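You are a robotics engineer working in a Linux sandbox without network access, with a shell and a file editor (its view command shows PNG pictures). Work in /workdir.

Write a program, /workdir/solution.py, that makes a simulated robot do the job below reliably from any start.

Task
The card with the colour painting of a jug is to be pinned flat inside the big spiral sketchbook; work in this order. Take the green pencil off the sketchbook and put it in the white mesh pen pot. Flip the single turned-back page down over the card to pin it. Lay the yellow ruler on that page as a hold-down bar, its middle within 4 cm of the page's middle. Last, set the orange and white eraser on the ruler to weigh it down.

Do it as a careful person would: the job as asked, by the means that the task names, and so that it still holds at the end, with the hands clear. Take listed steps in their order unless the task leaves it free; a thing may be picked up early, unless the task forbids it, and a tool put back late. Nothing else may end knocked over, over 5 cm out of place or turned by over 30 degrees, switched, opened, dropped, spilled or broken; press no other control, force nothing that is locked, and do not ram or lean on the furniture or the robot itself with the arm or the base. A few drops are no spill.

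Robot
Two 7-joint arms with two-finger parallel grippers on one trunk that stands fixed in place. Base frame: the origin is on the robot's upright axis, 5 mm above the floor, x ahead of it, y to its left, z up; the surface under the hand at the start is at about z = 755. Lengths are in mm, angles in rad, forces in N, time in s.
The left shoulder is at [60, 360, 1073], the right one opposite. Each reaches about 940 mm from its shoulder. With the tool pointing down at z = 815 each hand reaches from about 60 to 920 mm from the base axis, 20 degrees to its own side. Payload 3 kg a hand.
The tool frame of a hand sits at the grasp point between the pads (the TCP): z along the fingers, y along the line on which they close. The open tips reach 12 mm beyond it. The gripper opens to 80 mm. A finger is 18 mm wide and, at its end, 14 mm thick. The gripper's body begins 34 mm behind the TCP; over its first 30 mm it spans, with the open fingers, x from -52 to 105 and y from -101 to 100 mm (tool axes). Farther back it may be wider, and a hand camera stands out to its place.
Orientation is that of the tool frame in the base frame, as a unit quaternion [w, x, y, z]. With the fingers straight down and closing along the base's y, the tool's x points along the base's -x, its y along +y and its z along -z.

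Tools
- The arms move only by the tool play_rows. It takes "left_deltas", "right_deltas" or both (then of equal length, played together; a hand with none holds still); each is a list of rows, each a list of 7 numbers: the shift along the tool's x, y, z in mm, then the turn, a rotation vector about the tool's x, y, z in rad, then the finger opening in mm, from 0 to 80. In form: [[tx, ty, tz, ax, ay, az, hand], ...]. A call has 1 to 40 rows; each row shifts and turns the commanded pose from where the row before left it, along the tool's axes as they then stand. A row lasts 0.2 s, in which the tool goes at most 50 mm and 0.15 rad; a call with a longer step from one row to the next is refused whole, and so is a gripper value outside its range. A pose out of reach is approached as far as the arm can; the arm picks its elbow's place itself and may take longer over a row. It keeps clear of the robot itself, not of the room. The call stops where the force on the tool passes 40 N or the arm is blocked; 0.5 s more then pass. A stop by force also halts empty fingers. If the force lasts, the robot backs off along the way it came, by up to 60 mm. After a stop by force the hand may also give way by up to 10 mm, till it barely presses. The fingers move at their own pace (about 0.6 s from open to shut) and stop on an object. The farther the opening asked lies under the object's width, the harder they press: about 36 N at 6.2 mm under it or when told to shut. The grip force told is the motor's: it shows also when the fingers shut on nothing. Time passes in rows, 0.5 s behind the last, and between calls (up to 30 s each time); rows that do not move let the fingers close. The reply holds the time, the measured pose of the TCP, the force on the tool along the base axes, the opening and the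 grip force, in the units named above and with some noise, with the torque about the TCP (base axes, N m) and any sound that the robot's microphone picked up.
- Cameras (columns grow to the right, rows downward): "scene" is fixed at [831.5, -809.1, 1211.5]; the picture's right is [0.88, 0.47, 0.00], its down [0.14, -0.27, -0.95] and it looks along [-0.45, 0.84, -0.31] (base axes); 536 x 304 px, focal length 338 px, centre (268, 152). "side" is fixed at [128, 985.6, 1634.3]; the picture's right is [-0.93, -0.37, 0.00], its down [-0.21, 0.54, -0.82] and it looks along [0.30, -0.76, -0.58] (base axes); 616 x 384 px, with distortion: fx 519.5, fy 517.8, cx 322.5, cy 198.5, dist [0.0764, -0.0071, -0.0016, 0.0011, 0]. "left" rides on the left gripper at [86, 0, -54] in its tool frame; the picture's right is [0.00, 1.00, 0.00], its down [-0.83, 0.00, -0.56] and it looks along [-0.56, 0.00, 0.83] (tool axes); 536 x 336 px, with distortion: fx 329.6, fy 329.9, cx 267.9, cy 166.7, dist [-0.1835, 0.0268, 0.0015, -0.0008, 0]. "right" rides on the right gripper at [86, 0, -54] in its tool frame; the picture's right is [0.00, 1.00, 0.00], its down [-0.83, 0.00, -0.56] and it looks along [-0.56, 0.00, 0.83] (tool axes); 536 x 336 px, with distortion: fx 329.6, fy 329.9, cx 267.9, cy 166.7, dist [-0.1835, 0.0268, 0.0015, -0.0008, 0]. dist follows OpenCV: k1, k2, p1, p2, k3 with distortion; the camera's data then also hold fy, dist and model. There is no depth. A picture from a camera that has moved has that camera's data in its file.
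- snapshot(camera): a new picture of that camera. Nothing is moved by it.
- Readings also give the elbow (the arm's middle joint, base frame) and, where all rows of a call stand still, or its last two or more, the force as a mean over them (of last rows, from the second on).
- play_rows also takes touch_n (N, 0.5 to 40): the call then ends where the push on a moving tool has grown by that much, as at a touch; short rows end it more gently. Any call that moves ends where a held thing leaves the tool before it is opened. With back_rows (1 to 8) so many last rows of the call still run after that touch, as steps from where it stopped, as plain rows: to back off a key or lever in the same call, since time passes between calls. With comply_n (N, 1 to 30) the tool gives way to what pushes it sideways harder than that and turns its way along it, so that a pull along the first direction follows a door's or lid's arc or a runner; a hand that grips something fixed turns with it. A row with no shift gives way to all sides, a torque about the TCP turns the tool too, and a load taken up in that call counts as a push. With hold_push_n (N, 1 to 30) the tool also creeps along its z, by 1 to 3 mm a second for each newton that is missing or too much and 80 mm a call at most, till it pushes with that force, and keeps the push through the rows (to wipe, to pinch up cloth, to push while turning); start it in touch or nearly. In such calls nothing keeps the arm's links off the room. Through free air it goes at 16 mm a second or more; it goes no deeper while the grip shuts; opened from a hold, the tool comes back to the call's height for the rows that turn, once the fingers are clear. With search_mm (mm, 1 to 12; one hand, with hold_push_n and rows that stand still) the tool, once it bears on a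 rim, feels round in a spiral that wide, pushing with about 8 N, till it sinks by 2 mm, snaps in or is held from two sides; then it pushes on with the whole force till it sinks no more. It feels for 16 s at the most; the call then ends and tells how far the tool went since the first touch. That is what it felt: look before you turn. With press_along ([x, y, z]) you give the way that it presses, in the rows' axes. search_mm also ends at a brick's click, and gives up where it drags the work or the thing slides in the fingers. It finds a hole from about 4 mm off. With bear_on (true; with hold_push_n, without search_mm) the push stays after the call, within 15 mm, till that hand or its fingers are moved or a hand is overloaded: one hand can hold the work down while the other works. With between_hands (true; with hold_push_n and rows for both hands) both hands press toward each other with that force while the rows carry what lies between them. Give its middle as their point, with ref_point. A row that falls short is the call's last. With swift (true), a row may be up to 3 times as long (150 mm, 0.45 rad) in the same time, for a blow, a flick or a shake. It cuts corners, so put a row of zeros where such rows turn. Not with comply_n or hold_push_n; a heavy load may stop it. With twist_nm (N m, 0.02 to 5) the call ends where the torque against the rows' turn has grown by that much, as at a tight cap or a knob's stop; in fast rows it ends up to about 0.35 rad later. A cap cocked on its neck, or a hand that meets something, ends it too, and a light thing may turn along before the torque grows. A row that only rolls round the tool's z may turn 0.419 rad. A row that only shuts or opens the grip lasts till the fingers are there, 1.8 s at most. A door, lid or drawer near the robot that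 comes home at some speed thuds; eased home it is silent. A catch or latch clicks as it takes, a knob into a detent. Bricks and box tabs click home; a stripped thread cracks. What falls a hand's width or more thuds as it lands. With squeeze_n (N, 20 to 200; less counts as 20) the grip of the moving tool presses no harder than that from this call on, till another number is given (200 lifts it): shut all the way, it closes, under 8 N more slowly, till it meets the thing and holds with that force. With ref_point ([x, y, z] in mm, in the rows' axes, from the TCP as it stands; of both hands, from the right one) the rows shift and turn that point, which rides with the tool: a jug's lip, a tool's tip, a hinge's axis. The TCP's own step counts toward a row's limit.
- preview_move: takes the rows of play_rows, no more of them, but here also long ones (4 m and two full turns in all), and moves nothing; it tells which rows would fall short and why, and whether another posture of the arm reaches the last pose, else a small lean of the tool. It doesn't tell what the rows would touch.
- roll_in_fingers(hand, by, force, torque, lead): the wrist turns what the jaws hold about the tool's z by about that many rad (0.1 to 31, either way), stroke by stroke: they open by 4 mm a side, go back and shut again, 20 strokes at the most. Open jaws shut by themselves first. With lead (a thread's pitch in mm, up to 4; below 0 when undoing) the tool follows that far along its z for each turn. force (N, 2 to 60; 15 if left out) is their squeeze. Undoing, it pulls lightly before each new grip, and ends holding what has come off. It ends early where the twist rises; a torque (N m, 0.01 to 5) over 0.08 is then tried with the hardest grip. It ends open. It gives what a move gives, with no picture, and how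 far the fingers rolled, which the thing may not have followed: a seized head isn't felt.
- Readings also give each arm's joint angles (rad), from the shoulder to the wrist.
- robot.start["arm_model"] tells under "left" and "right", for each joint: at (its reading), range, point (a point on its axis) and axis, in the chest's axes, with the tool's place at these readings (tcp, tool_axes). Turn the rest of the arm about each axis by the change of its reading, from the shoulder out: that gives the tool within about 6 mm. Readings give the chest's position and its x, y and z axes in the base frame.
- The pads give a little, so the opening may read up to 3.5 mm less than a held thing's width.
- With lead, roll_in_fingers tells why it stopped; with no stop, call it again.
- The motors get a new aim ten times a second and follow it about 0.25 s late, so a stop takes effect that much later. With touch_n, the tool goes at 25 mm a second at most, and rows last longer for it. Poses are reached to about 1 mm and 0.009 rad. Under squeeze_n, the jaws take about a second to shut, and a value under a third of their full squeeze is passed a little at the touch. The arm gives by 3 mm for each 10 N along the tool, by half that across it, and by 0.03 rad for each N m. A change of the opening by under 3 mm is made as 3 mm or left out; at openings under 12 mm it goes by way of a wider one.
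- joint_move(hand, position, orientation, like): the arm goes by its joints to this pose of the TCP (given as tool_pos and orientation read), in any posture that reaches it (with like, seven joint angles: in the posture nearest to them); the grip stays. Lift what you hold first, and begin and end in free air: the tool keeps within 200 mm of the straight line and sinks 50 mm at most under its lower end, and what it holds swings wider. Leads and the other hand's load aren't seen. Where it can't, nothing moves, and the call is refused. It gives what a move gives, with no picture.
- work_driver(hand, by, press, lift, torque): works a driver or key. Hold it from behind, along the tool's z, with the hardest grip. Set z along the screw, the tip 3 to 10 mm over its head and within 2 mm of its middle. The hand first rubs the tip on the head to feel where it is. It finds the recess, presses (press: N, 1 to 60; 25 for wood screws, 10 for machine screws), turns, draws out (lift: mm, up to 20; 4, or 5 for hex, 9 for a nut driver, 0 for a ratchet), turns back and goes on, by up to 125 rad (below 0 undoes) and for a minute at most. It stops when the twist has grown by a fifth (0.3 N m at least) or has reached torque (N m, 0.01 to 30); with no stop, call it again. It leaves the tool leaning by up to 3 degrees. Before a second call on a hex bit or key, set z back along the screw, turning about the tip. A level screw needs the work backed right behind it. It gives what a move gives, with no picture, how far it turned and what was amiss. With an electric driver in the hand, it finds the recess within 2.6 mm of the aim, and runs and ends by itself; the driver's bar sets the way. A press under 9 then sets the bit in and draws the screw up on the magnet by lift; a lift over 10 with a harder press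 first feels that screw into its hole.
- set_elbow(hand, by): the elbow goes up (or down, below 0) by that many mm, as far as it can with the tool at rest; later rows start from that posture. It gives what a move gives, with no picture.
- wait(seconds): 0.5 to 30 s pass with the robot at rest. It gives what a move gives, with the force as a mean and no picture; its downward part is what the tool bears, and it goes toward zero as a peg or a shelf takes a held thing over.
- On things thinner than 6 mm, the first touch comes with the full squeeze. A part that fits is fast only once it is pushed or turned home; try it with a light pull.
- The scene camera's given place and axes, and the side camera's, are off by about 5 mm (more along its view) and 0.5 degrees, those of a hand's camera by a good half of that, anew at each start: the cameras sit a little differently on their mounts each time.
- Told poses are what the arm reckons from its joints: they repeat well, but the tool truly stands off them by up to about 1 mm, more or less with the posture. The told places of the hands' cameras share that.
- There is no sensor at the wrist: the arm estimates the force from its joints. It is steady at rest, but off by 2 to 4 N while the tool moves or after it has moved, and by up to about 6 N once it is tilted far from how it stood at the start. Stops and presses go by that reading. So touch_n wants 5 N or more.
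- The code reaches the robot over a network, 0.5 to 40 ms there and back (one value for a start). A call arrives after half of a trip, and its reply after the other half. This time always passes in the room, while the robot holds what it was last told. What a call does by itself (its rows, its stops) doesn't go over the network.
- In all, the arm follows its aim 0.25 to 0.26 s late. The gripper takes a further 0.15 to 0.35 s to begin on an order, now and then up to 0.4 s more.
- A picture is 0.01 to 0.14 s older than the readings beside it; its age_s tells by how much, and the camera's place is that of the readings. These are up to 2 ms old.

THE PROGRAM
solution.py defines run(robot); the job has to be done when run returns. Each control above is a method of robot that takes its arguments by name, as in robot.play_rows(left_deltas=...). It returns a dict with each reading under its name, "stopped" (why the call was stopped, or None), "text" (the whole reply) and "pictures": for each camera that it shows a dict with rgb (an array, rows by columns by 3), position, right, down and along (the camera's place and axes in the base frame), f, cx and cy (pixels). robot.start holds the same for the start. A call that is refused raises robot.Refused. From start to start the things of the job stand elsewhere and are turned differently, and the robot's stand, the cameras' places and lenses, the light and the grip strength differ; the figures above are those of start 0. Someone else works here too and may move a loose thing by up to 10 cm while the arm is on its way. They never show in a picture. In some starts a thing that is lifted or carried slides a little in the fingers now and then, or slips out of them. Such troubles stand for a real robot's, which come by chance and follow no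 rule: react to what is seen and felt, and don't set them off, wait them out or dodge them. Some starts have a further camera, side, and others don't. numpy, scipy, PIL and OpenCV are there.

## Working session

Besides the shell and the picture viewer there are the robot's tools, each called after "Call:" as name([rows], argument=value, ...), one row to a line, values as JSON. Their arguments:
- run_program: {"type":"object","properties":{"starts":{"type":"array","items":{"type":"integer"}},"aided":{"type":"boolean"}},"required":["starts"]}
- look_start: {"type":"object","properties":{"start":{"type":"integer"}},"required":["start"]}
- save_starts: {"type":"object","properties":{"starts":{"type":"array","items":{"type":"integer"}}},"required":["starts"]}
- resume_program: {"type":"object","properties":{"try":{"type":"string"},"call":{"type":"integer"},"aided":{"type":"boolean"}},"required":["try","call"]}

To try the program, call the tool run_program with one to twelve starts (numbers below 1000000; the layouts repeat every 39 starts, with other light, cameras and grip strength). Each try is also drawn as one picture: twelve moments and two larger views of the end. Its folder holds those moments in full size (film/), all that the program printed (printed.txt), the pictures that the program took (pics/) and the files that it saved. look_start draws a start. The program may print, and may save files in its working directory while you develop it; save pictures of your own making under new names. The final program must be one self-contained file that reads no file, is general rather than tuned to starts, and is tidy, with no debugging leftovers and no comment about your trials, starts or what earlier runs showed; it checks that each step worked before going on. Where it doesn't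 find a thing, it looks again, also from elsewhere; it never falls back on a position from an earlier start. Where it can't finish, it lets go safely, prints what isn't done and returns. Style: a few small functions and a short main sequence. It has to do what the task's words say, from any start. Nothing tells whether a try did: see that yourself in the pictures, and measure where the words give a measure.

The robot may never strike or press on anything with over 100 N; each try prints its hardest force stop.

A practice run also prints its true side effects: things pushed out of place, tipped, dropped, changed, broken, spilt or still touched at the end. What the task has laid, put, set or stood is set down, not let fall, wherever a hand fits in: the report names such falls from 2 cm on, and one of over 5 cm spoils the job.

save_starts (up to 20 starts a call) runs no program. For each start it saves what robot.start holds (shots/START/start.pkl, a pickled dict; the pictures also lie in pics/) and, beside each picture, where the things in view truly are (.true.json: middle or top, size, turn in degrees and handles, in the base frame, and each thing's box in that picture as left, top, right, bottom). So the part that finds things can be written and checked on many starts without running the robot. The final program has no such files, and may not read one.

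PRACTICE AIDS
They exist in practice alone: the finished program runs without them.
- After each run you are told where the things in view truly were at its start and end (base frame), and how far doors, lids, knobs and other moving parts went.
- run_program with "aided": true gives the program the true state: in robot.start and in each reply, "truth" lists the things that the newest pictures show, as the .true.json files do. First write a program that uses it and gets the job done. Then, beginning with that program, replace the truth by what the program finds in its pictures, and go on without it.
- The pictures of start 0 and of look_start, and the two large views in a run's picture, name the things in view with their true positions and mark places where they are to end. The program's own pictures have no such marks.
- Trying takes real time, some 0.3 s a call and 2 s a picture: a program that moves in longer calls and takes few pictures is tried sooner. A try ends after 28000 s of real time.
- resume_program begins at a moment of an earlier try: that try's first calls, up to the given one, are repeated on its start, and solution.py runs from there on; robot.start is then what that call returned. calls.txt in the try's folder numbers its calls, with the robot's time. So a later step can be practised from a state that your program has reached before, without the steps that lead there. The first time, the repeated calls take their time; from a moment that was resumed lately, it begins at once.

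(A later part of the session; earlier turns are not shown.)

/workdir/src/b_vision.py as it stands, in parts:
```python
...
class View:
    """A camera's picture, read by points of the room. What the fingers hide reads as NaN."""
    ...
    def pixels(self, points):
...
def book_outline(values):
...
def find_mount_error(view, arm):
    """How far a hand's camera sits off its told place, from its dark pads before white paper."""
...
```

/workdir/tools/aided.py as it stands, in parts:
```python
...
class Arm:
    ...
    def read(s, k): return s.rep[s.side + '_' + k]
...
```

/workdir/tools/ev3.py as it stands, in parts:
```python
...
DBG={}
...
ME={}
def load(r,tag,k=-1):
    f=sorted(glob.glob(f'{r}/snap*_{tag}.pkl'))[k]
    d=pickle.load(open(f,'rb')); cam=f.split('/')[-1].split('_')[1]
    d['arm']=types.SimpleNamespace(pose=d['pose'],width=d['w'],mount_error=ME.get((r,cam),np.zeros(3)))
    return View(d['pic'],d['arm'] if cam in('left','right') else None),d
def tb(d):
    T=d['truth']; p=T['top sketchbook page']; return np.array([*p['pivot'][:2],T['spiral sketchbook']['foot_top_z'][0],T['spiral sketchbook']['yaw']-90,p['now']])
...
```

```bash
cd /workdir && ls && ls src tools runs && cat src/a_head.py
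```

```text
out
pics
runs
shots
solution.py
src
start0
tools
runs:
003_start0
004_start0
005_start1
005_start13
005_start19
005_start20
005_start26
005_start37
005_start4
005_start5

src:
a_head.py
b_vision.py

tools:
aided.py
common.py
devlib.py
ev1.py
ev2.py
ev3.py
kin.py
mont.py
plan.py
snaps.py
summ.py
tile.py
"""Pin the jug card in the sketchbook: pencil into the pot, page down, ruler on it, eraser on top.

Lengths are in mm and angles in degrees. A pose is [x, y, z, yaw, pitch, roll]: with all angles
zero the fingers point down, pitch swings them ahead and roll swings them to the left.
"""
from collections import namedtuple
from itertools import product

import cv2
import numpy as np
from scipy.ndimage import map_coordinates
from scipy.optimize import minimize
from scipy.spatial.transform import Rotation

UP = np.array([0.0, 0.0, 1.0])
FINGERS_DOWN = np.diag([-1.0, 1.0, -1.0])
TIP, PAD_THICKNESS = 12.0, 10.7               # the tips end that far beyond the TCP
CAMERA, CAMERA_TILT = np.array([86.0, 0.0, -54.0]), 34.2
HAND = np.array([[[-35, -103, -100], [35, 103, -34]],     # boxes in the tool frame: body,
                 [[-52, -25, -100], [120, 25, -34]],      # camera with its mount,
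                 [[-75, -75, -290], [75, 75, -100]]])     # wrist
SHOULDER = {"left": np.array([60.0, 360.0, 0.0]), "right": np.array([60.0, -360.0, 0.0])}
TABLE_ABOUT = 758.0                           # only seeds the search; the height is measured
PAGE_WIDTH, PAGE_LENGTH, BOOK_HEIGHT, HINGE_HEIGHT = 230.0, 304.0, 13.0, 9.7
POT, CUP = (40.0, 98.0), (35.5, 75.0)         # radius, height

Bar = namedtuple("Bar", "centre yaw length width")
Book = namedtuple("Book", "x y table yaw angle")          # middle of the hinge; the page's angle
Thing = namedtuple("Thing", "name length width height colour looks")


class Failed(Exception):
    """An attempt at a step did not work."""


# ---------------------------------------------------------------- geometry

def heading(yaw):
    return np.array([np.cos(np.radians(yaw)), np.sin(np.radians(yaw)), 0.0])


def bearing(vector):
    return np.degrees(np.arctan2(vector[1], vector[0]))


def wrap(angle, period=360):
    return (angle + period / 2) % period - period / 2


def span(vector):
    return np.hypot(vector[0], vector[1])


def pose(point, yaw=0.0, pitch=0.0, roll=0.0):
    return np.array([*point, yaw, pitch, roll], float)


def axes(p):
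    return Rotation.from_euler("ZYX", [p[3], -p[4], p[5]], degrees=True).as_matrix() @ FINGERS_DOWN


def shifted(p, by):
    return p + np.r_[by, 0, 0, 0]


def at_height(p, z):
    return shifted(p, (z - p[2]) * UP)


def placing(tool_point, point, *angles):
    """The pose that brings a point of the tool frame to a point of the room."""
    p = pose(point, *angles)
    return shifted(p, -axes(p) @ tool_point)


def viewing(point, distance, yaw=0.0, pitch=-20.0):
    """The pose whose camera looks at the point from that distance."""
    s, c = heading(CAMERA_TILT)[[1, 0]]
    return placing(CAMERA + distance * np.array([-s, 0, c]), point, yaw, pitch)


def steps(way, step, turn):
    """Poses along the way, at most step and turn apart."""
    out = [way[0]]
    for a, b in zip(way, way[1:]):
        n = int(max(np.linalg.norm((b - a)[:3]) / step, np.abs(b - a)[3:].sum() / turn)) + 1
        out.extend(np.linspace(a, b, n + 1)[1:])
    return out


def on_page(book, along, out, angle=0.0):
    """Points of a page that stands at the angle, given along the hinge and out from it."""
    c, s, _ = heading(angle)
    side = heading(book.yaw + 90)
    root = np.array([book.x, book.y, book.table + HINGE_HEIGHT])
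    root = root + (BOOK_HEIGHT - HINGE_HEIGHT) * (c * UP - s * side)
    return (root + np.multiply.outer(along, heading(book.yaw))
            + np.multiply.outer(out, c * side + s * UP))
```

```bash
cd /workdir && cat src/b_vision.py
```

```text
# ---------------------------------------------------------------- seeing

class View:
    """A camera's picture, read by points of the room. What the fingers hide reads as NaN."""

    def __init__(self, picture, arm=None):
        self.data, self.rgb = picture, picture["rgb"].astype(np.float32)
        self.eye = picture["position"] + (axes(arm.pose) @ arm.mount_error if arm else np.zeros(3))
        for side in (-1, 1) if arm else ():
            corners = [(x, side * (arm.width / 2 + y), z) for x in (-11, 11)
                       for y, z in [(-1, 14), (16, 14), (-1, -14), (18, -6), (34, -34)]]
            u, v = self.pixels(arm.pose[:3] + corners @ axes(arm.pose).T)
            hull = cv2.convexHull(np.c_[u, v].astype(np.int32))
            cv2.fillConvexPoly(self.rgb, hull, (np.nan,) * 3)

    def pixels(self, points):
        d = self.data
        x, y, z = np.moveaxis((points - self.eye) @ np.c_[d["right"], d["down"], d["along"]], -1, 0)
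        z = np.maximum(z, np.hypot(x, y) / 1.6 + 1e-6)
        x, y = x / z, y / z
        k1, k2, p1, p2, k3 = d.get("dist", np.zeros(5))
        r = x * x + y * y
        u = x * k + 2 * p1 * x * y + p2 * (r + 2 * x * x)
        v = y * k + 2 * p2 * x * y + p1 * (r + 2 * y * y)
        return d["cx"] + d["f"] * u, d["cy"] + d.get("fy", d["f"]) * v

    def grey(self, points):
        u, v = self.pixels(points)
        return map_coordinates(self.rgb[..., 1], [v, u], order=1, cval=np.nan)

    def flat(self, origin, frame, reach, grain):
        """The picture laid out on a plane. Columns and rows run along frame[0] and frame[1]."""
        ticks = np.arange(-reach, reach, grain)
        u, v = self.pixels(origin + np.dstack(np.meshgrid(ticks, ticks)) @ frame)
        return cv2.remap(self.rgb, u.astype(np.float32), v.astype(np.float32), cv2.INTER_LINEAR,
                         borderValue=(np.nan,) * 3)


def green(r, g, b):
    return (g - np.maximum(r, b)) / (g + 20) * 2.5


def yellow(r, g, b):
    return (g - b - np.abs(r - g)) / 140


def orange(r, g, b):
    return np.minimum(r - g, 2 * (g - b)) / 120


def warm(r, g, b):
    return (r - b) / 160


def bright(r, g, b):
    return r / 255


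# A look is a colour with the length and width of the patch that the thing shows in it.
PENCIL = Thing("pencil", 172, 7.5, 7.5, green, [(green, 136, 7.5)])
RULER = Thing("ruler", 312, 34, 3, warm, [(bright, 312, 34), (yellow, 312, 34)])
ERASER = Thing("eraser", 62, 22, 12, warm,
               [(bright, 63, 23), (orange, 38, 23), (bright, 63, 15), (orange, 38, 15)])


def patches(view, look, colour, origin, frame, reach):
    """Bars on a plane, at every threshold of the look, that have a tinge of the colour."""
    grain = np.clip(reach / 250, 0.7, 1.5)
    channels = np.moveaxis(np.nan_to_num(view.flat(origin, frame, reach, grain)), -1, 0)
    strength, tinge = cv2.GaussianBlur(look(*channels), (0, 0), 0.8 / grain), colour(*channels)
    brush = cv2.getStructuringElement(cv2.MORPH_ELLIPSE, (int(3.9 / grain) | 1,) * 2)
    for level in np.arange(0.06, 1, 0.07):
        mask = cv2.morphologyEx(np.uint8(strength > level), cv2.MORPH_OPEN, brush)
        for outline in cv2.findContours(mask, cv2.RETR_LIST, cv2.CHAIN_APPROX_SIMPLE)[0]:
            centre, (a, b), angle = cv2.minAreaRect(outline)
            if max(a, b) * grain < 25 or -cv2.contourArea(outline, True) <= 0.6 * a * b:
                continue
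            if cv2.mean(tinge, cv2.drawContours(0 * mask, [outline], 0, 1, -1))[0] > 0.12:
                yield Bar(origin + (np.array(centre) * grain - reach) @ frame,
                          angle + 90 * (b > a), max(a, b) * grain, min(a, b) * grain)


def typical(bars):
    """The median of the largest group of bars that lie at one place."""
    group = max(([b for b in bars if np.linalg.norm(b.centre - a.centre) < 8] for a in bars), key=len)
    yaw = group[0].yaw
    return Bar(*(np.median(values, axis=0) for values in
                 zip(*(b._replace(yaw=yaw + wrap(b.yaw - yaw, 180)) for b in group))))


def find_bar(view, thing, origin, reach, part=1.0, frame=np.eye(3)[:2]):
    """The thing on the plane through origin, if at least that part of its length is seen."""
    for look, length, width in thing.looks:
        slack = 6 + 0.05 * length
        bars = [b for b in patches(view, look, thing.colour, origin, frame, reach)
                if part * length - slack < b.length < length + slack
                and abs(b.width - width) < 3 + 0.12 * width]
        if bars:
            return typical(bars)
    return None


def edge_match(views, points, darkward, gap, enough):
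    """Mean drop in brightness across an outline, from 0 to 1; what is not seen counts a little."""
    drops = [view.grey(points - gap * darkward) - view.grey(points + gap * darkward)
             for view in views]
    drops = np.clip(np.array(drops) / enough, 0, 1)
    seen = np.isfinite(drops).sum(axis=0)
    return np.where(seen, np.nansum(drops, axis=0) / np.maximum(seen, 1), 0.3).mean(axis=-1)


def fit_outline(views, outline, guesses, shifts, freedom, gaps, enough):
    """Try each guess at each shift, then refine the best. Gives its values and how well they match.

    outline(values) gives points and the way to their darker side; values[:3] is its place.
    """
    best = (-1, None)
    for guess in guesses:
        points, darkward = outline(np.array(guess))
        match = edge_match(views, points + shifts[:, None], darkward, gaps[0], enough)
        if match.max() > best[0]:
            best = match.max(), guess + np.pad(shifts[match.argmax()], (0, len(guess) - 3))
    values, free = best[1], np.diag(freedom)[np.nonzero(freedom)]
    for gap in gaps:
        simplex = np.eye(len(free) + 1, len(free), -1) * gap / 2
        values = values + minimize(
            lambda change: -edge_match(views, *outline(values + change @ free), gap, 255),
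            simplex[0], method="Nelder-Mead",
            options={"initial_simplex": simplex, "xatol": 0.1, "fatol": 1e-3}).x @ free
    return values, edge_match(views, *outline(values), 2 * gaps[-1], enough)


def grid(reach, step):
    ticks = np.arange(-reach, reach + 1, step)
    return np.array(list(product(ticks, ticks, [0.0])))


def book_outline(values):
    book = Book(*values)
    share = np.linspace(0.08, 0.94, 9)
    along, out = (share - 0.5) * PAGE_LENGTH, share * PAGE_WIDTH
    edges = [(along, PAGE_WIDTH, 0, 1), (PAGE_LENGTH / 2, out, 1, 0), (-PAGE_LENGTH / 2, out, -1, 0)]
    sides = [(*edge, 0.0) for edge in edges]
    sides += [(*edge, book.angle) for edge in edges] if book.angle > 90 else [(along, 0, 0, -1, 0)]
    points = np.vstack([on_page(book, a, o, angle) for a, o, _, _, angle in sides])
    beyond = np.vstack([on_page(book, a + da, o + do, angle) for a, o, da, do, angle in sides])
    return points, beyond - points


def find_book(views, near, reach):
    """The sketchbook, open or shut. Two views also give its height."""
    fits = []
    for angles in ([140, 152, 164], [0]):
        guesses = [near._replace(yaw=near.yaw + turn, angle=angle)
                   for turn, angle in product(range(-18, 19, 6), angles)]
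        fits.append(fit_outline(views, book_outline, guesses, grid(reach, 16),
                                [1, 1, len(views) > 1, 0.3, 0.5 * any(angles)], (16, 8, 4, 2), 50))
    values, match = max(fits, key=lambda fit: fit[1])
    DBG['match'] = [round(f[1], 2) for f in fits]
    return Book(*values) if match > 0.7 else None


def find_vessel(view, size, near, reach):
    """The middle of the foot of a light, upright, round vessel, found by its rim and its foot."""
    radius, height = size
    spokes = np.array([heading(a) for a in range(0, 360, 15)])

    def outline(foot):
        rim = foot + height * UP
        return (np.vstack([rim + radius * spokes, rim + (radius - 3.5) * spokes[::2],
                           foot + (radius - 1) * spokes[::2]]),
                np.vstack([spokes, -spokes[::2], spokes[::2]]))

    shifts = grid(reach, 3)
    shifts = shifts[view.grey(near + shifts) > 50]
    if not len(shifts):
        return None
    foot, match = fit_outline([view], outline, [near], shifts, [1, 1, 0], (2.5, 1.2), 20)
    DBG['match'] = round(match, 2)
    return foot if match > 0.65 else None


def find_mount_error(view, arm):
    """How far a hand's camera sits off its told place, from its dark pads before white paper."""
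    place, frame = arm.pose[:3], axes(arm.pose)
    edge = [((9, y, TIP), (0, 0, -1)) for y in (2, 4, 6, 8, 9.5)]
    edge += [((9, PAD_THICKNESS, z), (0, -1, 0)) for z in (-4, -1, 2, 6, 10)]
    points, darkward = (np.array(column, float) for column in zip(*edge))
    points[:, 1] += arm.width / 2
    points, darkward = (np.vstack([a, a * [1, -1, 1]]) @ frame.T for a in (points, darkward))
    seen, match = fit_outline([view], lambda at: (at + points, darkward), [place],
                              grid(14, 1)[:, ::-1] @ frame.T, [1, 1, 1], (1.5, 0.8, 0.4), 30)
    DBG['match'] = round(match, 2)
    return (place - seen) @ frame if match > 0.8 else None
```

```bash
cd /workdir && cat tools/aided.py && cat tools/ev3.py && cat tools/common.py && cat tools/snaps.py tools/tile.py
```

```text
import pickle, time
import numpy as np
import cv2
from scipy.spatial.transform import Rotation as Rot

DOWN = np.diag([-1.0, 1.0, -1.0])
UP = np.array([0, 0, 1.0])
T = {}
N = [0]; BUSY = {'top sketchbook page'}
def note(rep):
    for x in rep.get('truth') or []:
        o = T.get(x['name'])
        if o and x['name'] not in BUSY and np.linalg.norm(np.subtract(o['centre'], x['centre'])) > 3: print('!! CHANGED', x['name'], o['centre'], o.get('yaw'), '->', x['centre'], x.get('yaw'))
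        T[x['name']] = x
    return rep
def heading(deg): return np.array([np.cos(np.radians(deg)), np.sin(np.radians(deg)), 0.0])
def wrap(a): return (a + 180) % 360 - 180
def pose(p, yaw=0, pitch=0, roll=0): return np.array([*p, yaw, pitch, roll], float)
def axes(P): return Rot.from_euler('ZYX', [P[3], -P[4], P[5]], degrees=True).as_matrix() @ DOWN
def shifted(P, d): return P + np.r_[d, 0, 0, 0]
def placing(tool_point, at, *angles):
    P = pose(at, *angles)
    return shifted(P, -axes(P) @ np.array(tool_point, float))
CAM = np.array([86, 0, -54.]); CAMDIR = np.array([-0.5625, 0, 0.8268])
def viewing(at, dist, yaw=0, pitch=0): return placing(CAM + dist * CAMDIR, at, yaw, pitch)

class Arm:
    def __init__(s, robot, side):
        s.robot, s.side, s.rep, s.yaw = robot, side, robot.start, 0.0
        s.grip = 80.0; s.aim = s.pose
    def read(s, k): return s.rep[s.side + '_' + k]
    @property
    def pose(s):
        w, x, y, z = s.read('orientation')
        a = Rot.from_matrix(Rot.from_quat([x, y, z, w]).as_matrix() @ DOWN).as_euler('ZYX', degrees=True)
        return pose(s.read('tool_pos'), s.yaw + wrap(a[0] - s.yaw), -a[1], a[2])
    def rows(s, way, step=40, turn=7):
        out, a = [], s.aim
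        for b in way:
            n = int(max(np.linalg.norm((b - a)[:3]) / step, np.abs(b - a)[3:].sum() / turn)) + 1
            pts = np.linspace(a, b, n + 1)
            for p, q in zip(pts, pts[1:]):
                R = axes(p)
                out.append([*map(float, R.T @ (q - p)[:3]), *map(float, Rot.from_matrix(R.T @ axes(q)).as_rotvec()), float(s.grip)])
            a = b
        return out
    def reaches(s, *way):
        r = s.robot.preview_move(**{s.side + '_deltas': s.rows(way, 150, 30)})
        print('   preview', s.side, np.round(way[-1]), r['text'][:200])
        return 'fall short' not in r['text']
    def move(s, *way, grip=None, step=40, turn=7, **kw):
        if grip is not None: s.grip = grip
        way = way or [s.aim]
        rows = s.rows(way, step, turn)
        for i in range(0, len(rows), 40):
            s.rep = note(s.robot.play_rows(**{s.side + '_deltas': rows[i:i + 40]}, **kw))
            if s.rep['stopped']: break
        s.yaw = way[-1][3]
        e = np.abs(s.pose - way[-1]); short = e[:3].max() > 4 or e[3:].max() > 2
        s.aim = s.pose if short or s.rep['stopped'] else way[-1]
        if (short or s.rep['stopped']) and 'touch_n' not in kw: print('!! SHORT', np.round(e), [l for l in s.rep['text'].split('\n') if not l.startswith(('left_', 'right_', 'chest', 'time'))])
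        if 'heard' in s.rep: print('!! heard', s.rep['heard'], s.rep['time_s'])
        extra = {k: v for k, v in s.rep.items() if not k.startswith(('left', 'right', 'chest')) and k not in ('stopped', 'text', 'time_s', 'truth', 'pictures')}
        print(s.side[0], 't', s.rep['time_s'], 'aim', np.round(way[-1], 1).tolist(), 'err', np.round(s.pose - way[-1], 1).tolist(), 'F', s.read('force'), 'w', s.read('grip_width'), s.read('gripper_force'), 'q', np.round(s.read('joint angles'), 1).tolist(), 'el', round(s.read('elbow')[2]), (s.rep['stopped'] or '')[:70])
        return s.rep['stopped']
    def snap(s, tag, cam=None):
        cam = cam or s.side
        rep = note(s.robot.snapshot(camera=cam)); pic = rep['pictures'][cam]
        pickle.dump({'pic': dict(pic), 'truth': dict(T), 'pose': s.pose, 'w': s.read('grip_width')}, open(f'snap{N[0]:02d}_{cam}_{tag}.pkl', 'wb')); N[0] += 1
        return pic
def show(n): print('     TRUE', n, {k: v for k, v in T[n].items() if k in ('centre', 'yaw', 'tilt', 'foot_top_z', 'now')})
def inhand(a, n):
    P = a.pose; print('!! in hand', n, np.round(axes(P).T @ (C(n) - P[:3])), 'yaw', round(wrap(T[n]['yaw'] - P[3])), 'tilt', T[n]['tilt'], 'w', a.read('grip_width'))
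def C(n): return np.array(T[n]['centre'])

def touch(arm, P, below=4):
    arm.move(shifted(P, 6 * UP), step=25)
    arm.move(shifted(P, -below * UP), step=1.0, touch_n=5)
    z = arm.pose[2]; print('   touched at', z - P[2])
    Q = P.copy(); Q[2] = z + 0.6
    arm.move(shifted(Q, 1.0 * UP)); arm.move(Q)
    return Q

def run(robot):
    note(robot.start)
    L, R = Arm(robot, 'left'), Arm(robot, 'right')
    table = T['spiral sketchbook']['foot_top_z'][0]
    L.move(pose([440, 300, 1210], 0, -12)); R.move(pose([420, -150, 1180], 0, -20))
    L.snap('survey'); R.snap('survey')
    # pencil
    homeL, homeR = pose([400, 420, 1180], 0, -12), pose([400, -420, 1180], 0, -12)
    R.move(homeR)
    for i in range(3):
        c = C('pencil'); yaw = (T['pencil']['yaw'] + 170) % 180 - 170
        L.move(viewing(c, 230, yaw, -20), grip=26); L.snap('pencil')
        g = c + 55 * heading(yaw); g[2] = T['pencil']['foot_top_z'][0]
        G = placing([-9, 0, 12], g + 5 * heading(yaw), yaw, -20)
        L.move(shifted(G, 35 * UP)); L.snap('pencillow')
        if np.linalg.norm(C('pencil') - c) < 3: break
    G = touch(L, G); BUSY.add('pencil')
    L.move(G, grip=0); inhand(L, 'pencil')
    L.move(shifted(G, 150 * UP)); L.snap('pencilheld'); inhand(L, 'pencil')
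    ax = axes(G); tip = ax.T @ (c - 86 * heading(yaw) - G[:3]); tip[1] = 0
    pot = C('pen pot'); pot[2] = table
    az = np.degrees(np.arctan2(pot[1] - 360, pot[0] - 60)); dist = np.hypot(pot[1] - 360, pot[0] - 60)
    h0 = az - np.interp(dist, [330, 380, 450, 750, 880], [100, 75, 50, 40, 20])
    for h in [h0, h0 - 15, h0 + 15, h0 - 30]:
        end = placing(tip, pot + 6 * UP - 17 * heading(h), h, 50)
        top = placing(tip, pot + 125 * UP + 5 * heading(h), h, 50)
        mid = pose([*(L.pose[:2] + top[:2]) / 2, top[2]], (h + yaw) / 2, 15)
        if L.reaches(mid, top, end): break
        print('!! heading fails')
    L.move(mid, top); inhand(L, 'pencil')
    eye = pot + 450 * heading(-118) + 340 * UP; eye[0] = max(eye[0], 340); eye[1] = min(eye[1], 40); d = pot + 130 * UP - eye
    R.move(placing(CAM, eye, np.degrees(np.arctan2(d[1], d[0])), np.degrees(np.arctan2(np.hypot(*d[:2]), -d[2])) - 34))
    R.snap('overpot'); L.snap('overpot'); L.snap('overpot', 'scene')
    dd = C('pen pot') - pot; dd[2] = 0
    if np.linalg.norm(dd) > 3: top = shifted(top, dd); end = shifted(end, dd); L.move(top); pot += dd
    L.move(end, step=15); R.snap('inpot'); L.snap('inpot'); inhand(L, 'pencil')
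    L.move(end, grip=40)
    back = shifted(end, -50 * axes(end)[:, 2])
    R.move(homeR)
    L.move(back, shifted(back, 150 * UP), viewing(pot + 80 * UP, 330, az, -10)); L.snap('potted'); show('pencil'); show('pen pot')
    # page
    homeL, homeR = pose([400, 420, 1180], 0, -12), pose([400, -420, 1180], 0, -12)
    L.move(homeL)
    pg = T['top sketchbook page']; hinge = np.array(pg['pivot']); psi = T['spiral sketchbook']['yaw'] - 90
    R.move(viewing(hinge - 60 * heading(psi + 90), 480, 0, -20)); R.snap('book')
    u, v = heading(psi), heading(psi + 90)
    s_end = -115 if (pot - hinge) @ u > -20 or (pot - hinge) @ v > 440 else 125
    def fork(th):
        s = np.interp(th, [40, 140], [s_end, -100])
        e = hinge + s * u + 231 * (np.cos(np.radians(th)) * v + np.sin(np.radians(th)) * UP)
        return placing([0, np.interp(th, [75, 105], [22, -22]), 12 - np.interp(th, [3, 40, 110, 152], [13, 20, 20, 26])], e, psi, 0, np.interp(th, [30, 90, 150], [-22, 0, 28]))
    arc = [fork(t) for t in np.linspace(152.4, 3, 20)]
    entry = shifted(arc[0], -14 * axes(arc[0])[:, 1]); above = shifted(entry, -70 * axes(entry)[:, 2])
    out = shifted(arc[-1], 14 * v)
    A = R if R.reaches(above, entry, *arc[::3], out, shifted(out, 25 * v)) else L
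    if A is L: R.move(homeR); print('!! left flips', L.reaches(above, entry, *arc[::3], out))
    A.move(shifted(above, 60 * UP), above, grip=44); A.snap('edge'); A.move(entry, step=15); show('top sketchbook page')
    A.move(*arc[:10], step=20); A.snap('arc'); show('top sketchbook page'); A.move(*arc[10:], step=20); show('top sketchbook page')
    A.move(out, step=1); show('top sketchbook page')
    A.move(shifted(out, 60 * UP), shifted(out, 200 * UP - 60 * v)); show('spiral sketchbook')
    mid = hinge + 115.5 * v
    A.move(viewing(mid, 420, 0, -20), grip=80); A.snap('shut'); show('top sketchbook page')
    if A is L: L.move(homeL)
    # ruler
    R.move(pose([400, -380, 1200], 0, -20)); R.snap('rulersurvey')
    for i in range(3):
        c = C('ruler'); yaw = (T['ruler']['yaw'] + 95) % 180 - 95
        R.move(viewing(c - 15 * heading(yaw), 380, yaw, -25), grip=60); R.snap('ruler')
        R.move(pose(c + 130 * UP, yaw), pose(c + 45 * UP, yaw)); R.snap('rulerlow')
        if np.linalg.norm(C('ruler') - c) < 3: break
        R.move(pose(c + 130 * UP, yaw))
    G = touch(R, pose([c[0], c[1], table + 12], yaw)); R.snap('rulerdown')
    BUSY.add('ruler'); R.move(G, grip=0); inhand(R, 'ruler'); R.move(shifted(G, 110 * UP)); inhand(R, 'ruler')
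    P = pose([mid[0], mid[1], G[2] + 14], psi)
    R.move(shifted(P, 96 * UP)); R.snap('rulerover'); inhand(R, 'ruler')
    P = touch(R, P); R.move(P, grip=55); R.move(shifted(P, 100 * UP), viewing(mid, 420, 0, -20)); R.snap('rulerlaid'); show('ruler')
    R.move(homeR)
    # eraser
    L.move(pose([420, 380, 1200], 0, -15), grip=80); L.snap('erasersurvey')
    for i in range(3):
        c = C('eraser'); y0 = T['eraser']['yaw']
        def cost(k):
            y = wrap(y0 + 90 * k + 60) - 60; d = pot - c
            a, b = d @ heading(y), abs(d @ heading(y + 90))
            gap = min(np.hypot(max(abs(a) - 32, 0), max(b - 102, 0)), np.hypot(max(a - 52, -a - 120, 0), max(b - 25, 0))) - 40
            return -min(gap, 40) + 10 * (k % 2) + abs(y + 30) / 20
        k = min(range(4), key=cost); yaw = wrap(y0 + 90 * k + 60) - 60
        L.move(pose(c + 190 * UP, yaw), grip=80 if k % 2 else 46); L.snap('eraser')
        L.move(pose(c + 45 * UP, yaw)); L.snap('eraserlow')
        if np.linalg.norm(C('eraser') - c) < 3: break
        print('MOVED eraser'); L.move(pose(c + 190 * UP, yaw))
    G = pose([c[0], c[1], table + 14.5], yaw)
    L.move(G, step=15); BUSY.add('eraser'); L.move(G, grip=0); inhand(L, 'eraser'); L.move(shifted(G, 190 * UP)); inhand(L, 'eraser')
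    r = C('ruler'); P = pose([r[0], r[1], G[2] + 17], psi - 90 * (k % 2))
    L.move(shifted(P, 173 * UP), shifted(P, 80 * UP)); L.snap('eraserover'); inhand(L, 'eraser')
    P = touch(L, P); L.move(P, grip=80 if k % 2 else 46); L.move(shifted(P, 100 * UP), viewing(mid, 420, 0, -20)); L.snap('done'); show('eraser'); show('ruler')
    L.move(homeL)
    print('\n' * 3000)
import sys,glob,pickle,types,re,time
DBG={}
exec(open('src/a_head.py').read()+open('src/b_vision.py').read())
np.set_printoptions(precision=1,suppress=True)
ME={}
def load(r,tag,k=-1):
    f=sorted(glob.glob(f'{r}/snap*_{tag}.pkl'))[k]
    d=pickle.load(open(f,'rb')); cam=f.split('/')[-1].split('_')[1]
    d['arm']=types.SimpleNamespace(pose=d['pose'],width=d['w'],mount_error=ME.get((r,cam),np.zeros(3)))
    return View(d['pic'],d['arm'] if cam in('left','right') else None),d
def tb(d):
    T=d['truth']; p=T['top sketchbook page']; return np.array([*p['pivot'][:2],T['spiral sketchbook']['foot_top_z'][0],T['spiral sketchbook']['yaw']-90,p['now']])
if __name__=='__main__':
  for r in sorted(glob.glob('runs/005_*')):
    v,d=load(r,'left_pencillow'); m=find_mount_error(v,d['arm']); print(r[9:],'mount',m,DBG['match'],end=' ')
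    v1,d=load(r,'left_survey'); v2,_=load(r,'right_survey'); t=time.time(); b=find_book([v1,v2],Book(520,-40,758,0,0),200); print('book',np.array(b)-tb(d),*DBG['match'],'%.1fs'%(time.time()-t),end=' ')
    ME[r,'left']=m; B=Book(*tb(d))
    v,d=load(r,'left_done'); b=find_book([v],B,100); print('shut',b and np.array(b)-tb(d),*DBG['match'])
    for tag,n,size,reach in [('left_survey','pen pot',POT,450),('right_overpot','pen pot',POT,130),('right_inpot','pen pot',POT,130),('left_potted','pen pot',POT,130),('right_survey','pen pot',POT,450),('right_rulersurvey','rinse cup',CUP,200)]:
        v,d=load(r,tag); c=np.array(d['truth'][n]['centre']); c[2]=B.table; t=time.time()
        p=find_vessel(v,size,c if reach<400 else np.r_[v.eye[:2]+[200,0],c[2]],reach); print('  ',tag[:9],None if p is None else (p-c)[:2],DBG['match'],end='')
    print()
    v,d=load(r,'right_overpot'); _,dl=load(r,'left_overpot'); P=dl['pose']; fr=axes(P).T[[0,2]]; c=np.array(d['truth']['pencil']['centre'])
    for vv in (v,load(r,'scene_overpot')[0]):
        b=find_bar(vv,PENCIL,P[:3],190,0.5,fr)
        if b: 
            a=wrap(b.yaw-45,180)+45; dr=heading(a)[:2]@fr; tip=b.centre+dr*(b.length/2+19); print('   held',round(a,1),round(b.length),fr@(tip-c-86*(heading(20)[:2]@fr)),end='')
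        else: print('   held none',end='')
    for tag,th in [('left_pencil',PENCIL),('left_eraser',ERASER),('left_erasersurvey',ERASER)]:
        v,d=load(r,tag); c=np.array(d['truth'][th.name]['centre']); t=time.time(); b=find_bar(v,th,c,500 if 'surv' in tag else 200); print('  ',tag[5:],b and (b.centre-c)[:2],end='')
    print(' %.1fs'%(time.time()-t))
import json,pickle,glob,os,numpy as np
def truth(s):
    T={}
    for f in glob.glob(f'/workdir/shots/{s}/pics/*.true.json'):
        for t in json.load(open(f))['things']: T[t['name']]=t
    return T
def start(s): return pickle.load(open(f'/workdir/shots/{s}/start.pkl','rb'))
import sys,cv2,numpy as np,os,pickle,glob
cols=int(sys.argv[1]); sc=float(sys.argv[2]); t=[]
for f in sys.argv[3:]:
    im=pickle.load(open(f,'rb'))['pic']['rgb'][:,:,::-1].copy(); k=min(536/im.shape[1],336/im.shape[0])*sc
    im=cv2.resize(im,None,fx=k,fy=k,interpolation=cv2.INTER_CUBIC if k>1 else cv2.INTER_AREA)
    o=np.zeros((int(336*sc)+1,int(536*sc)+1,3),np.uint8); o[:im.shape[0],:im.shape[1]]=im
    cv2.putText(o,f.split('start')[-1][:-4].replace('/snap',' '),(3,13),0,0.45,(0,255,0)); t.append(o)
while len(t)%cols: t.append(t[0]*0)
cv2.imwrite('out/m.png',np.vstack([np.hstack(t[i:i+cols]) for i in range(0,len(t),cols)]))
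import sys,cv2,numpy as np,os
cols=int(sys.argv[1]); sc=float(sys.argv[2]); t=[]
for f in sys.argv[3:]:
    im=cv2.imread(f); k=min(536/im.shape[1],336/im.shape[0])*sc
    im=cv2.resize(im,None,fx=k,fy=k,interpolation=cv2.INTER_CUBIC if k>1 else cv2.INTER_AREA)
    o=np.zeros((int(336*sc)+1,int(536*sc)+1,3),np.uint8); o[:im.shape[0],:im.shape[1]]=im
    cv2.putText(o,os.path.basename(f)[:-4],(3,13),0,0.45,(0,255,0)); t.append(o)
while len(t)%cols: t.append(t[0]*0)
cv2.imwrite('out/m.png',np.vstack([np.hstack(t[i:i+cols]) for i in range(0,len(t),cols)]))
```

```bash
cd /workdir && ls runs/005_start1 | head -50 && python3 tools/snaps.py 4 0.75 $(ls runs/005_start1/snap*.pkl | head -24); nproc
```

```text
calls.txt
film
film.png
pics
printed.txt
snap00_left_survey.pkl
snap01_right_survey.pkl
snap02_left_pencil.pkl
snap03_left_pencillow.pkl
snap04_left_pencilheld.pkl
snap05_right_overpot.pkl
snap06_left_overpot.pkl
snap07_scene_overpot.pkl
snap08_right_inpot.pkl
snap09_left_inpot.pkl
snap10_left_potted.pkl
snap11_right_book.pkl
snap12_right_edge.pkl
snap13_right_arc.pkl
snap14_right_shut.pkl
snap15_right_rulersurvey.pkl
snap16_right_ruler.pkl
snap17_right_rulerlow.pkl
snap18_right_rulerdown.pkl
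snap19_right_rulerover.pkl
snap20_right_rulerlaid.pkl
snap21_left_erasersurvey.pkl
snap22_left_eraser.pkl
snap23_left_eraserlow.pkl
snap24_left_eraser.pkl
snap25_left_eraserlow.pkl
snap26_left_eraserover.pkl
snap27_left_done.pkl
solution.py
2
```

View /workdir/out/m.png

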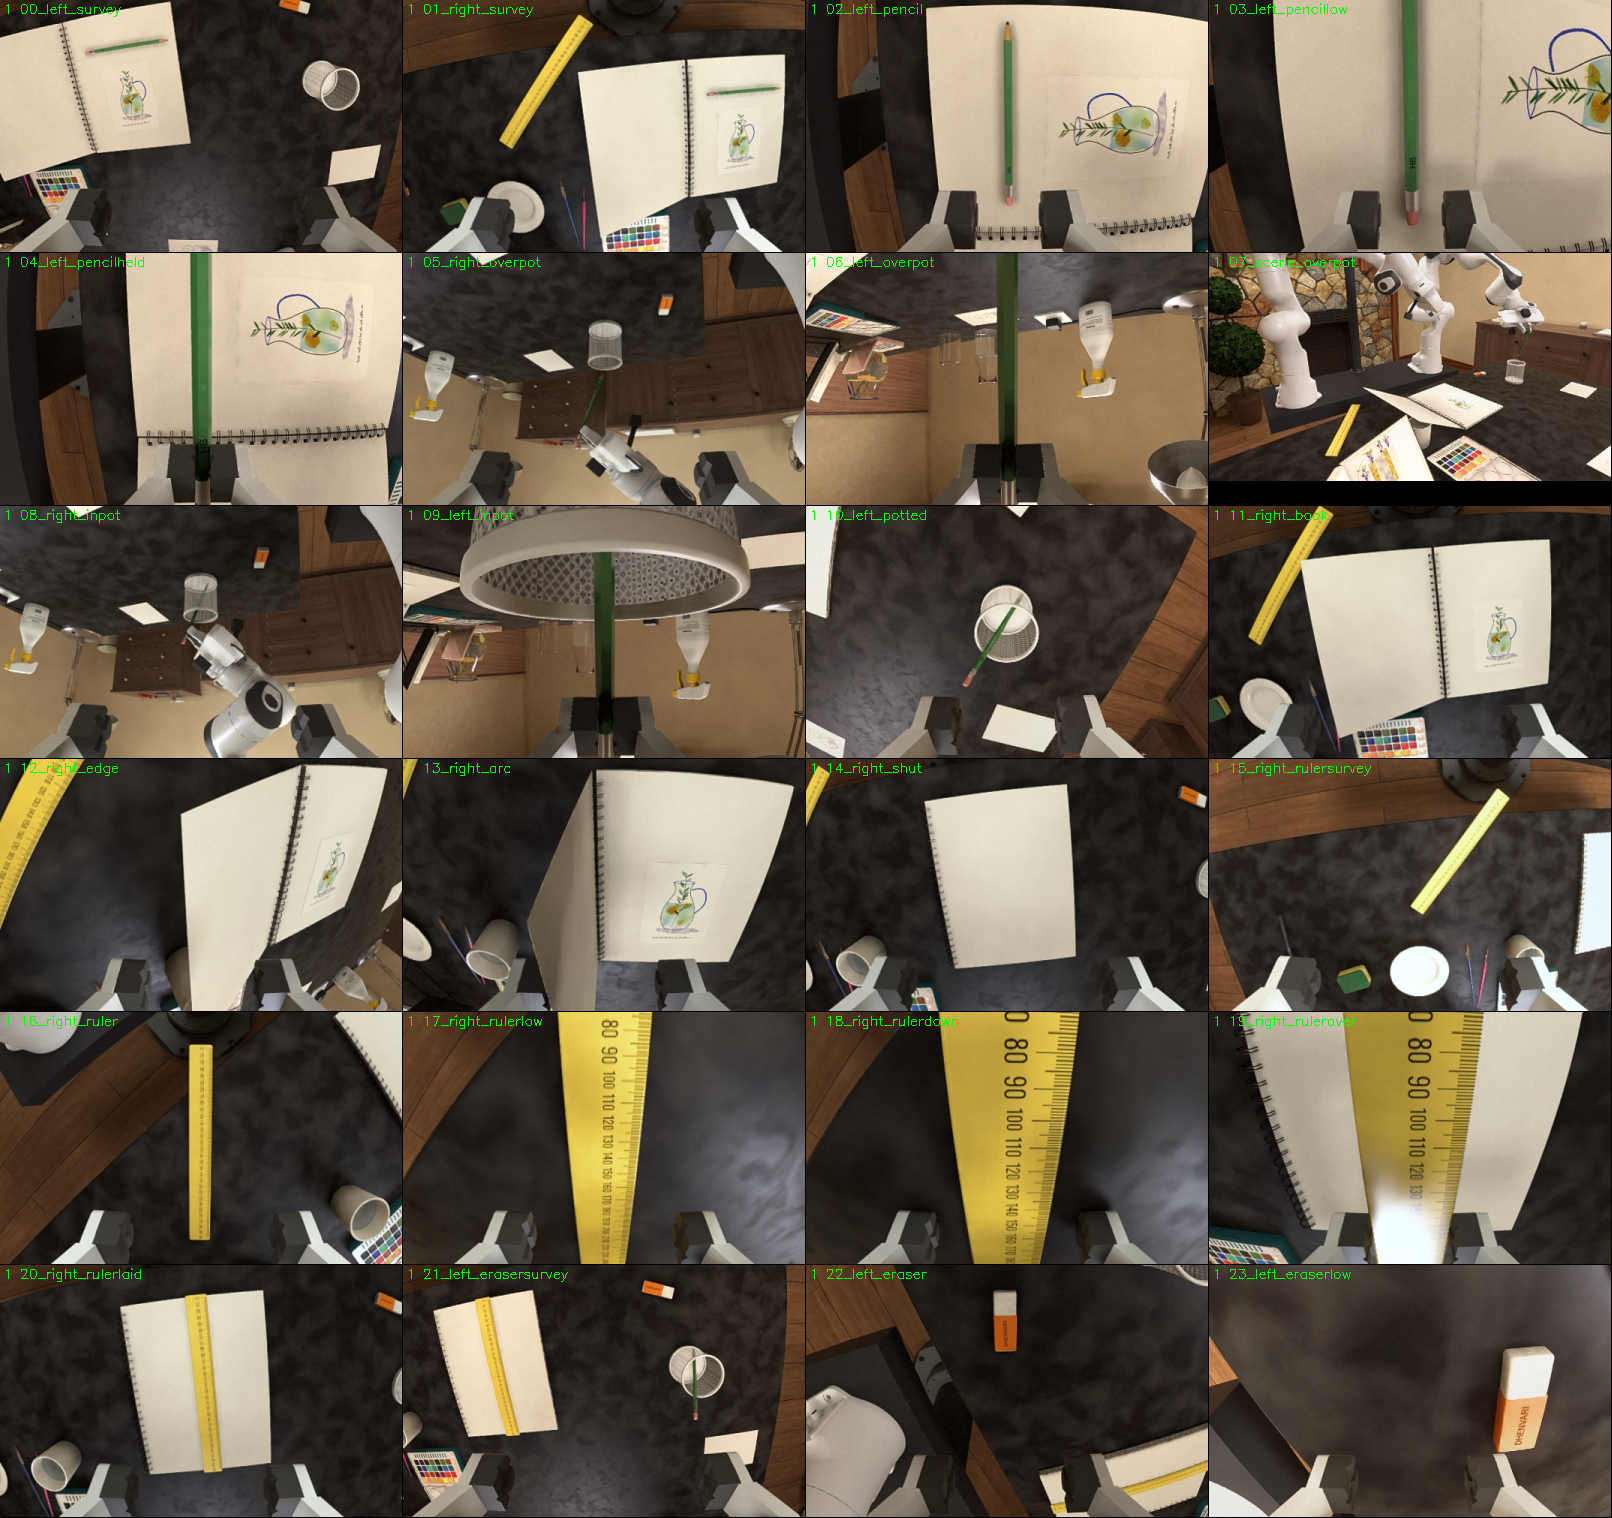

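View /workdir/start0/pics/000_side.png

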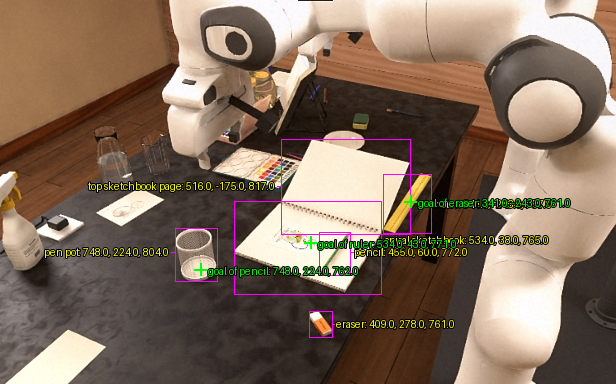

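```bash
cd /workdir && python3 - <<'E'
import re
s=open('tools/ev3.py').read()
s=s.replace("v,d=load(r,'left_pencillow'); m=find_mount_error(v,d['arm'])","v,d=load(r,'left_pencillow'); m=find_mount_error(View(d['pic']),d['arm'])")
open('tools/ev3.py','w').write(s)
E
cat > tools/draw.py <<'E'
import sys
sys.argv=['x']+sys.argv[1:]
exec(open('tools/ev3.py').read().split("if __name__")[0])
def dots(v,pts,sc=2.0,im=None,col=(0,0,255)):
    if im is None: im=cv2.resize(v.data['rgb'][:,:,::-1],None,fx=sc,fy=sc,interpolation=cv2.INTER_CUBIC)
    for u,w in zip(*v.pixels(np.array(pts))): cv2.circle(im,(int(((u+.5)*sc-.5)*16),int(((w+.5)*sc-.5)*16)),28,col,-1,cv2.LINE_AA,4)
    return im
if __name__=='__main__':
    r='runs/005_start1'
    v,d=load(r,'left_pencillow'); m=find_mount_error(View(d['pic']),d['arm']); print(m,DBG); ME[r,'left']=m
    t=[]
    for tag in ['left_survey','right_survey','right_book','left_done']:
        v,d=load(r,tag); t.append(dots(v,book_outline(tb(d))[0]))
    cv2.imwrite('out/m.png',np.vstack([np.hstack(t[:2]),np.hstack(t[2:])]))
E
python3 tools/draw.py; python3 tools/ev3.py
```

```text
[ 0.7 -0.1 -0.9] {'match': np.float64(1.0)}
start1 mount [ 0.7 -0.1 -0.9] 1.0 book [  -6.2   -1.3   -1.7    0.5 -151.7] 0.73 0.78 0.8s shut [-7.1 -0.3  0.  -0.4 -0.4] 0.59 0.91
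   left_surv [-6.1 -2.3] 0.91   right_ove [2.8 1.4] 0.7   right_inp [3.3 0.5] 0.77   left_pott [-3.9 -3.1] 0.89   right_sur None 0.39   right_rul None 0.32
   held 21.0 117 [3.6 3. ]   held none   pencil [-2.1  6.8]   eraser [ 0.4 -4. ]   erasersurvey [-6.7 -1.7] 0.0s
start13 mount [ 5.1 -2.6 -6.9] 1.0 book [  -0.8    4.3   -6.2   -0.4 -151.7] 0.74 0.88 0.7s shut [-6.2  1.4  0.  -0.6 -0.4] 0.53 0.89
   left_surv [-4.4  1.6] 0.79   right_ove [3.5 1.7] 0.7   right_inp [3.3 1.2] 0.76   left_pott [-4.3  0.6] 0.76   right_sur None 0.49   right_rul [ 2.3 -0.5] 0.73
   held 19.7 135 [3.  1.1]   held none   pencil [-0.6  8. ]   eraser [ 2.2 -1.2]   erasersurvey [-2.4 -1.6] 0.0s
start19 mount None 0.61 book [  11.5   -1.7   -8.7   -0.5 -151.7] 0.69 0.73 0.7s Traceback (most recent call last):
  File "/workdir/tools/ev3.py", line 18, in <module>
    v,d=load(r,'left_done'); b=find_book([v],B,100); print('shut',b and np.array(b)-tb(d),*DBG['match'])
        ~~~~^^^^^^^^^^^^^^^
  File "/workdir/tools/ev3.py", line 10, in load
    return View(d['pic'],d['arm'] if cam in('left','right') else None),d
           ~~~~^^^^^^^^^^^^^^^^^^^^^^^^^^^^^^^^^^^^^^^^^^^^^^^^^^^^^^^
  File "<string>", line 108, in __init__
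ValueError: matmul: Input operand 1 does not have enough dimensions (has 0, gufunc core with signature (n?,k),(k,m?)->(n?,m?) requires 1)
```

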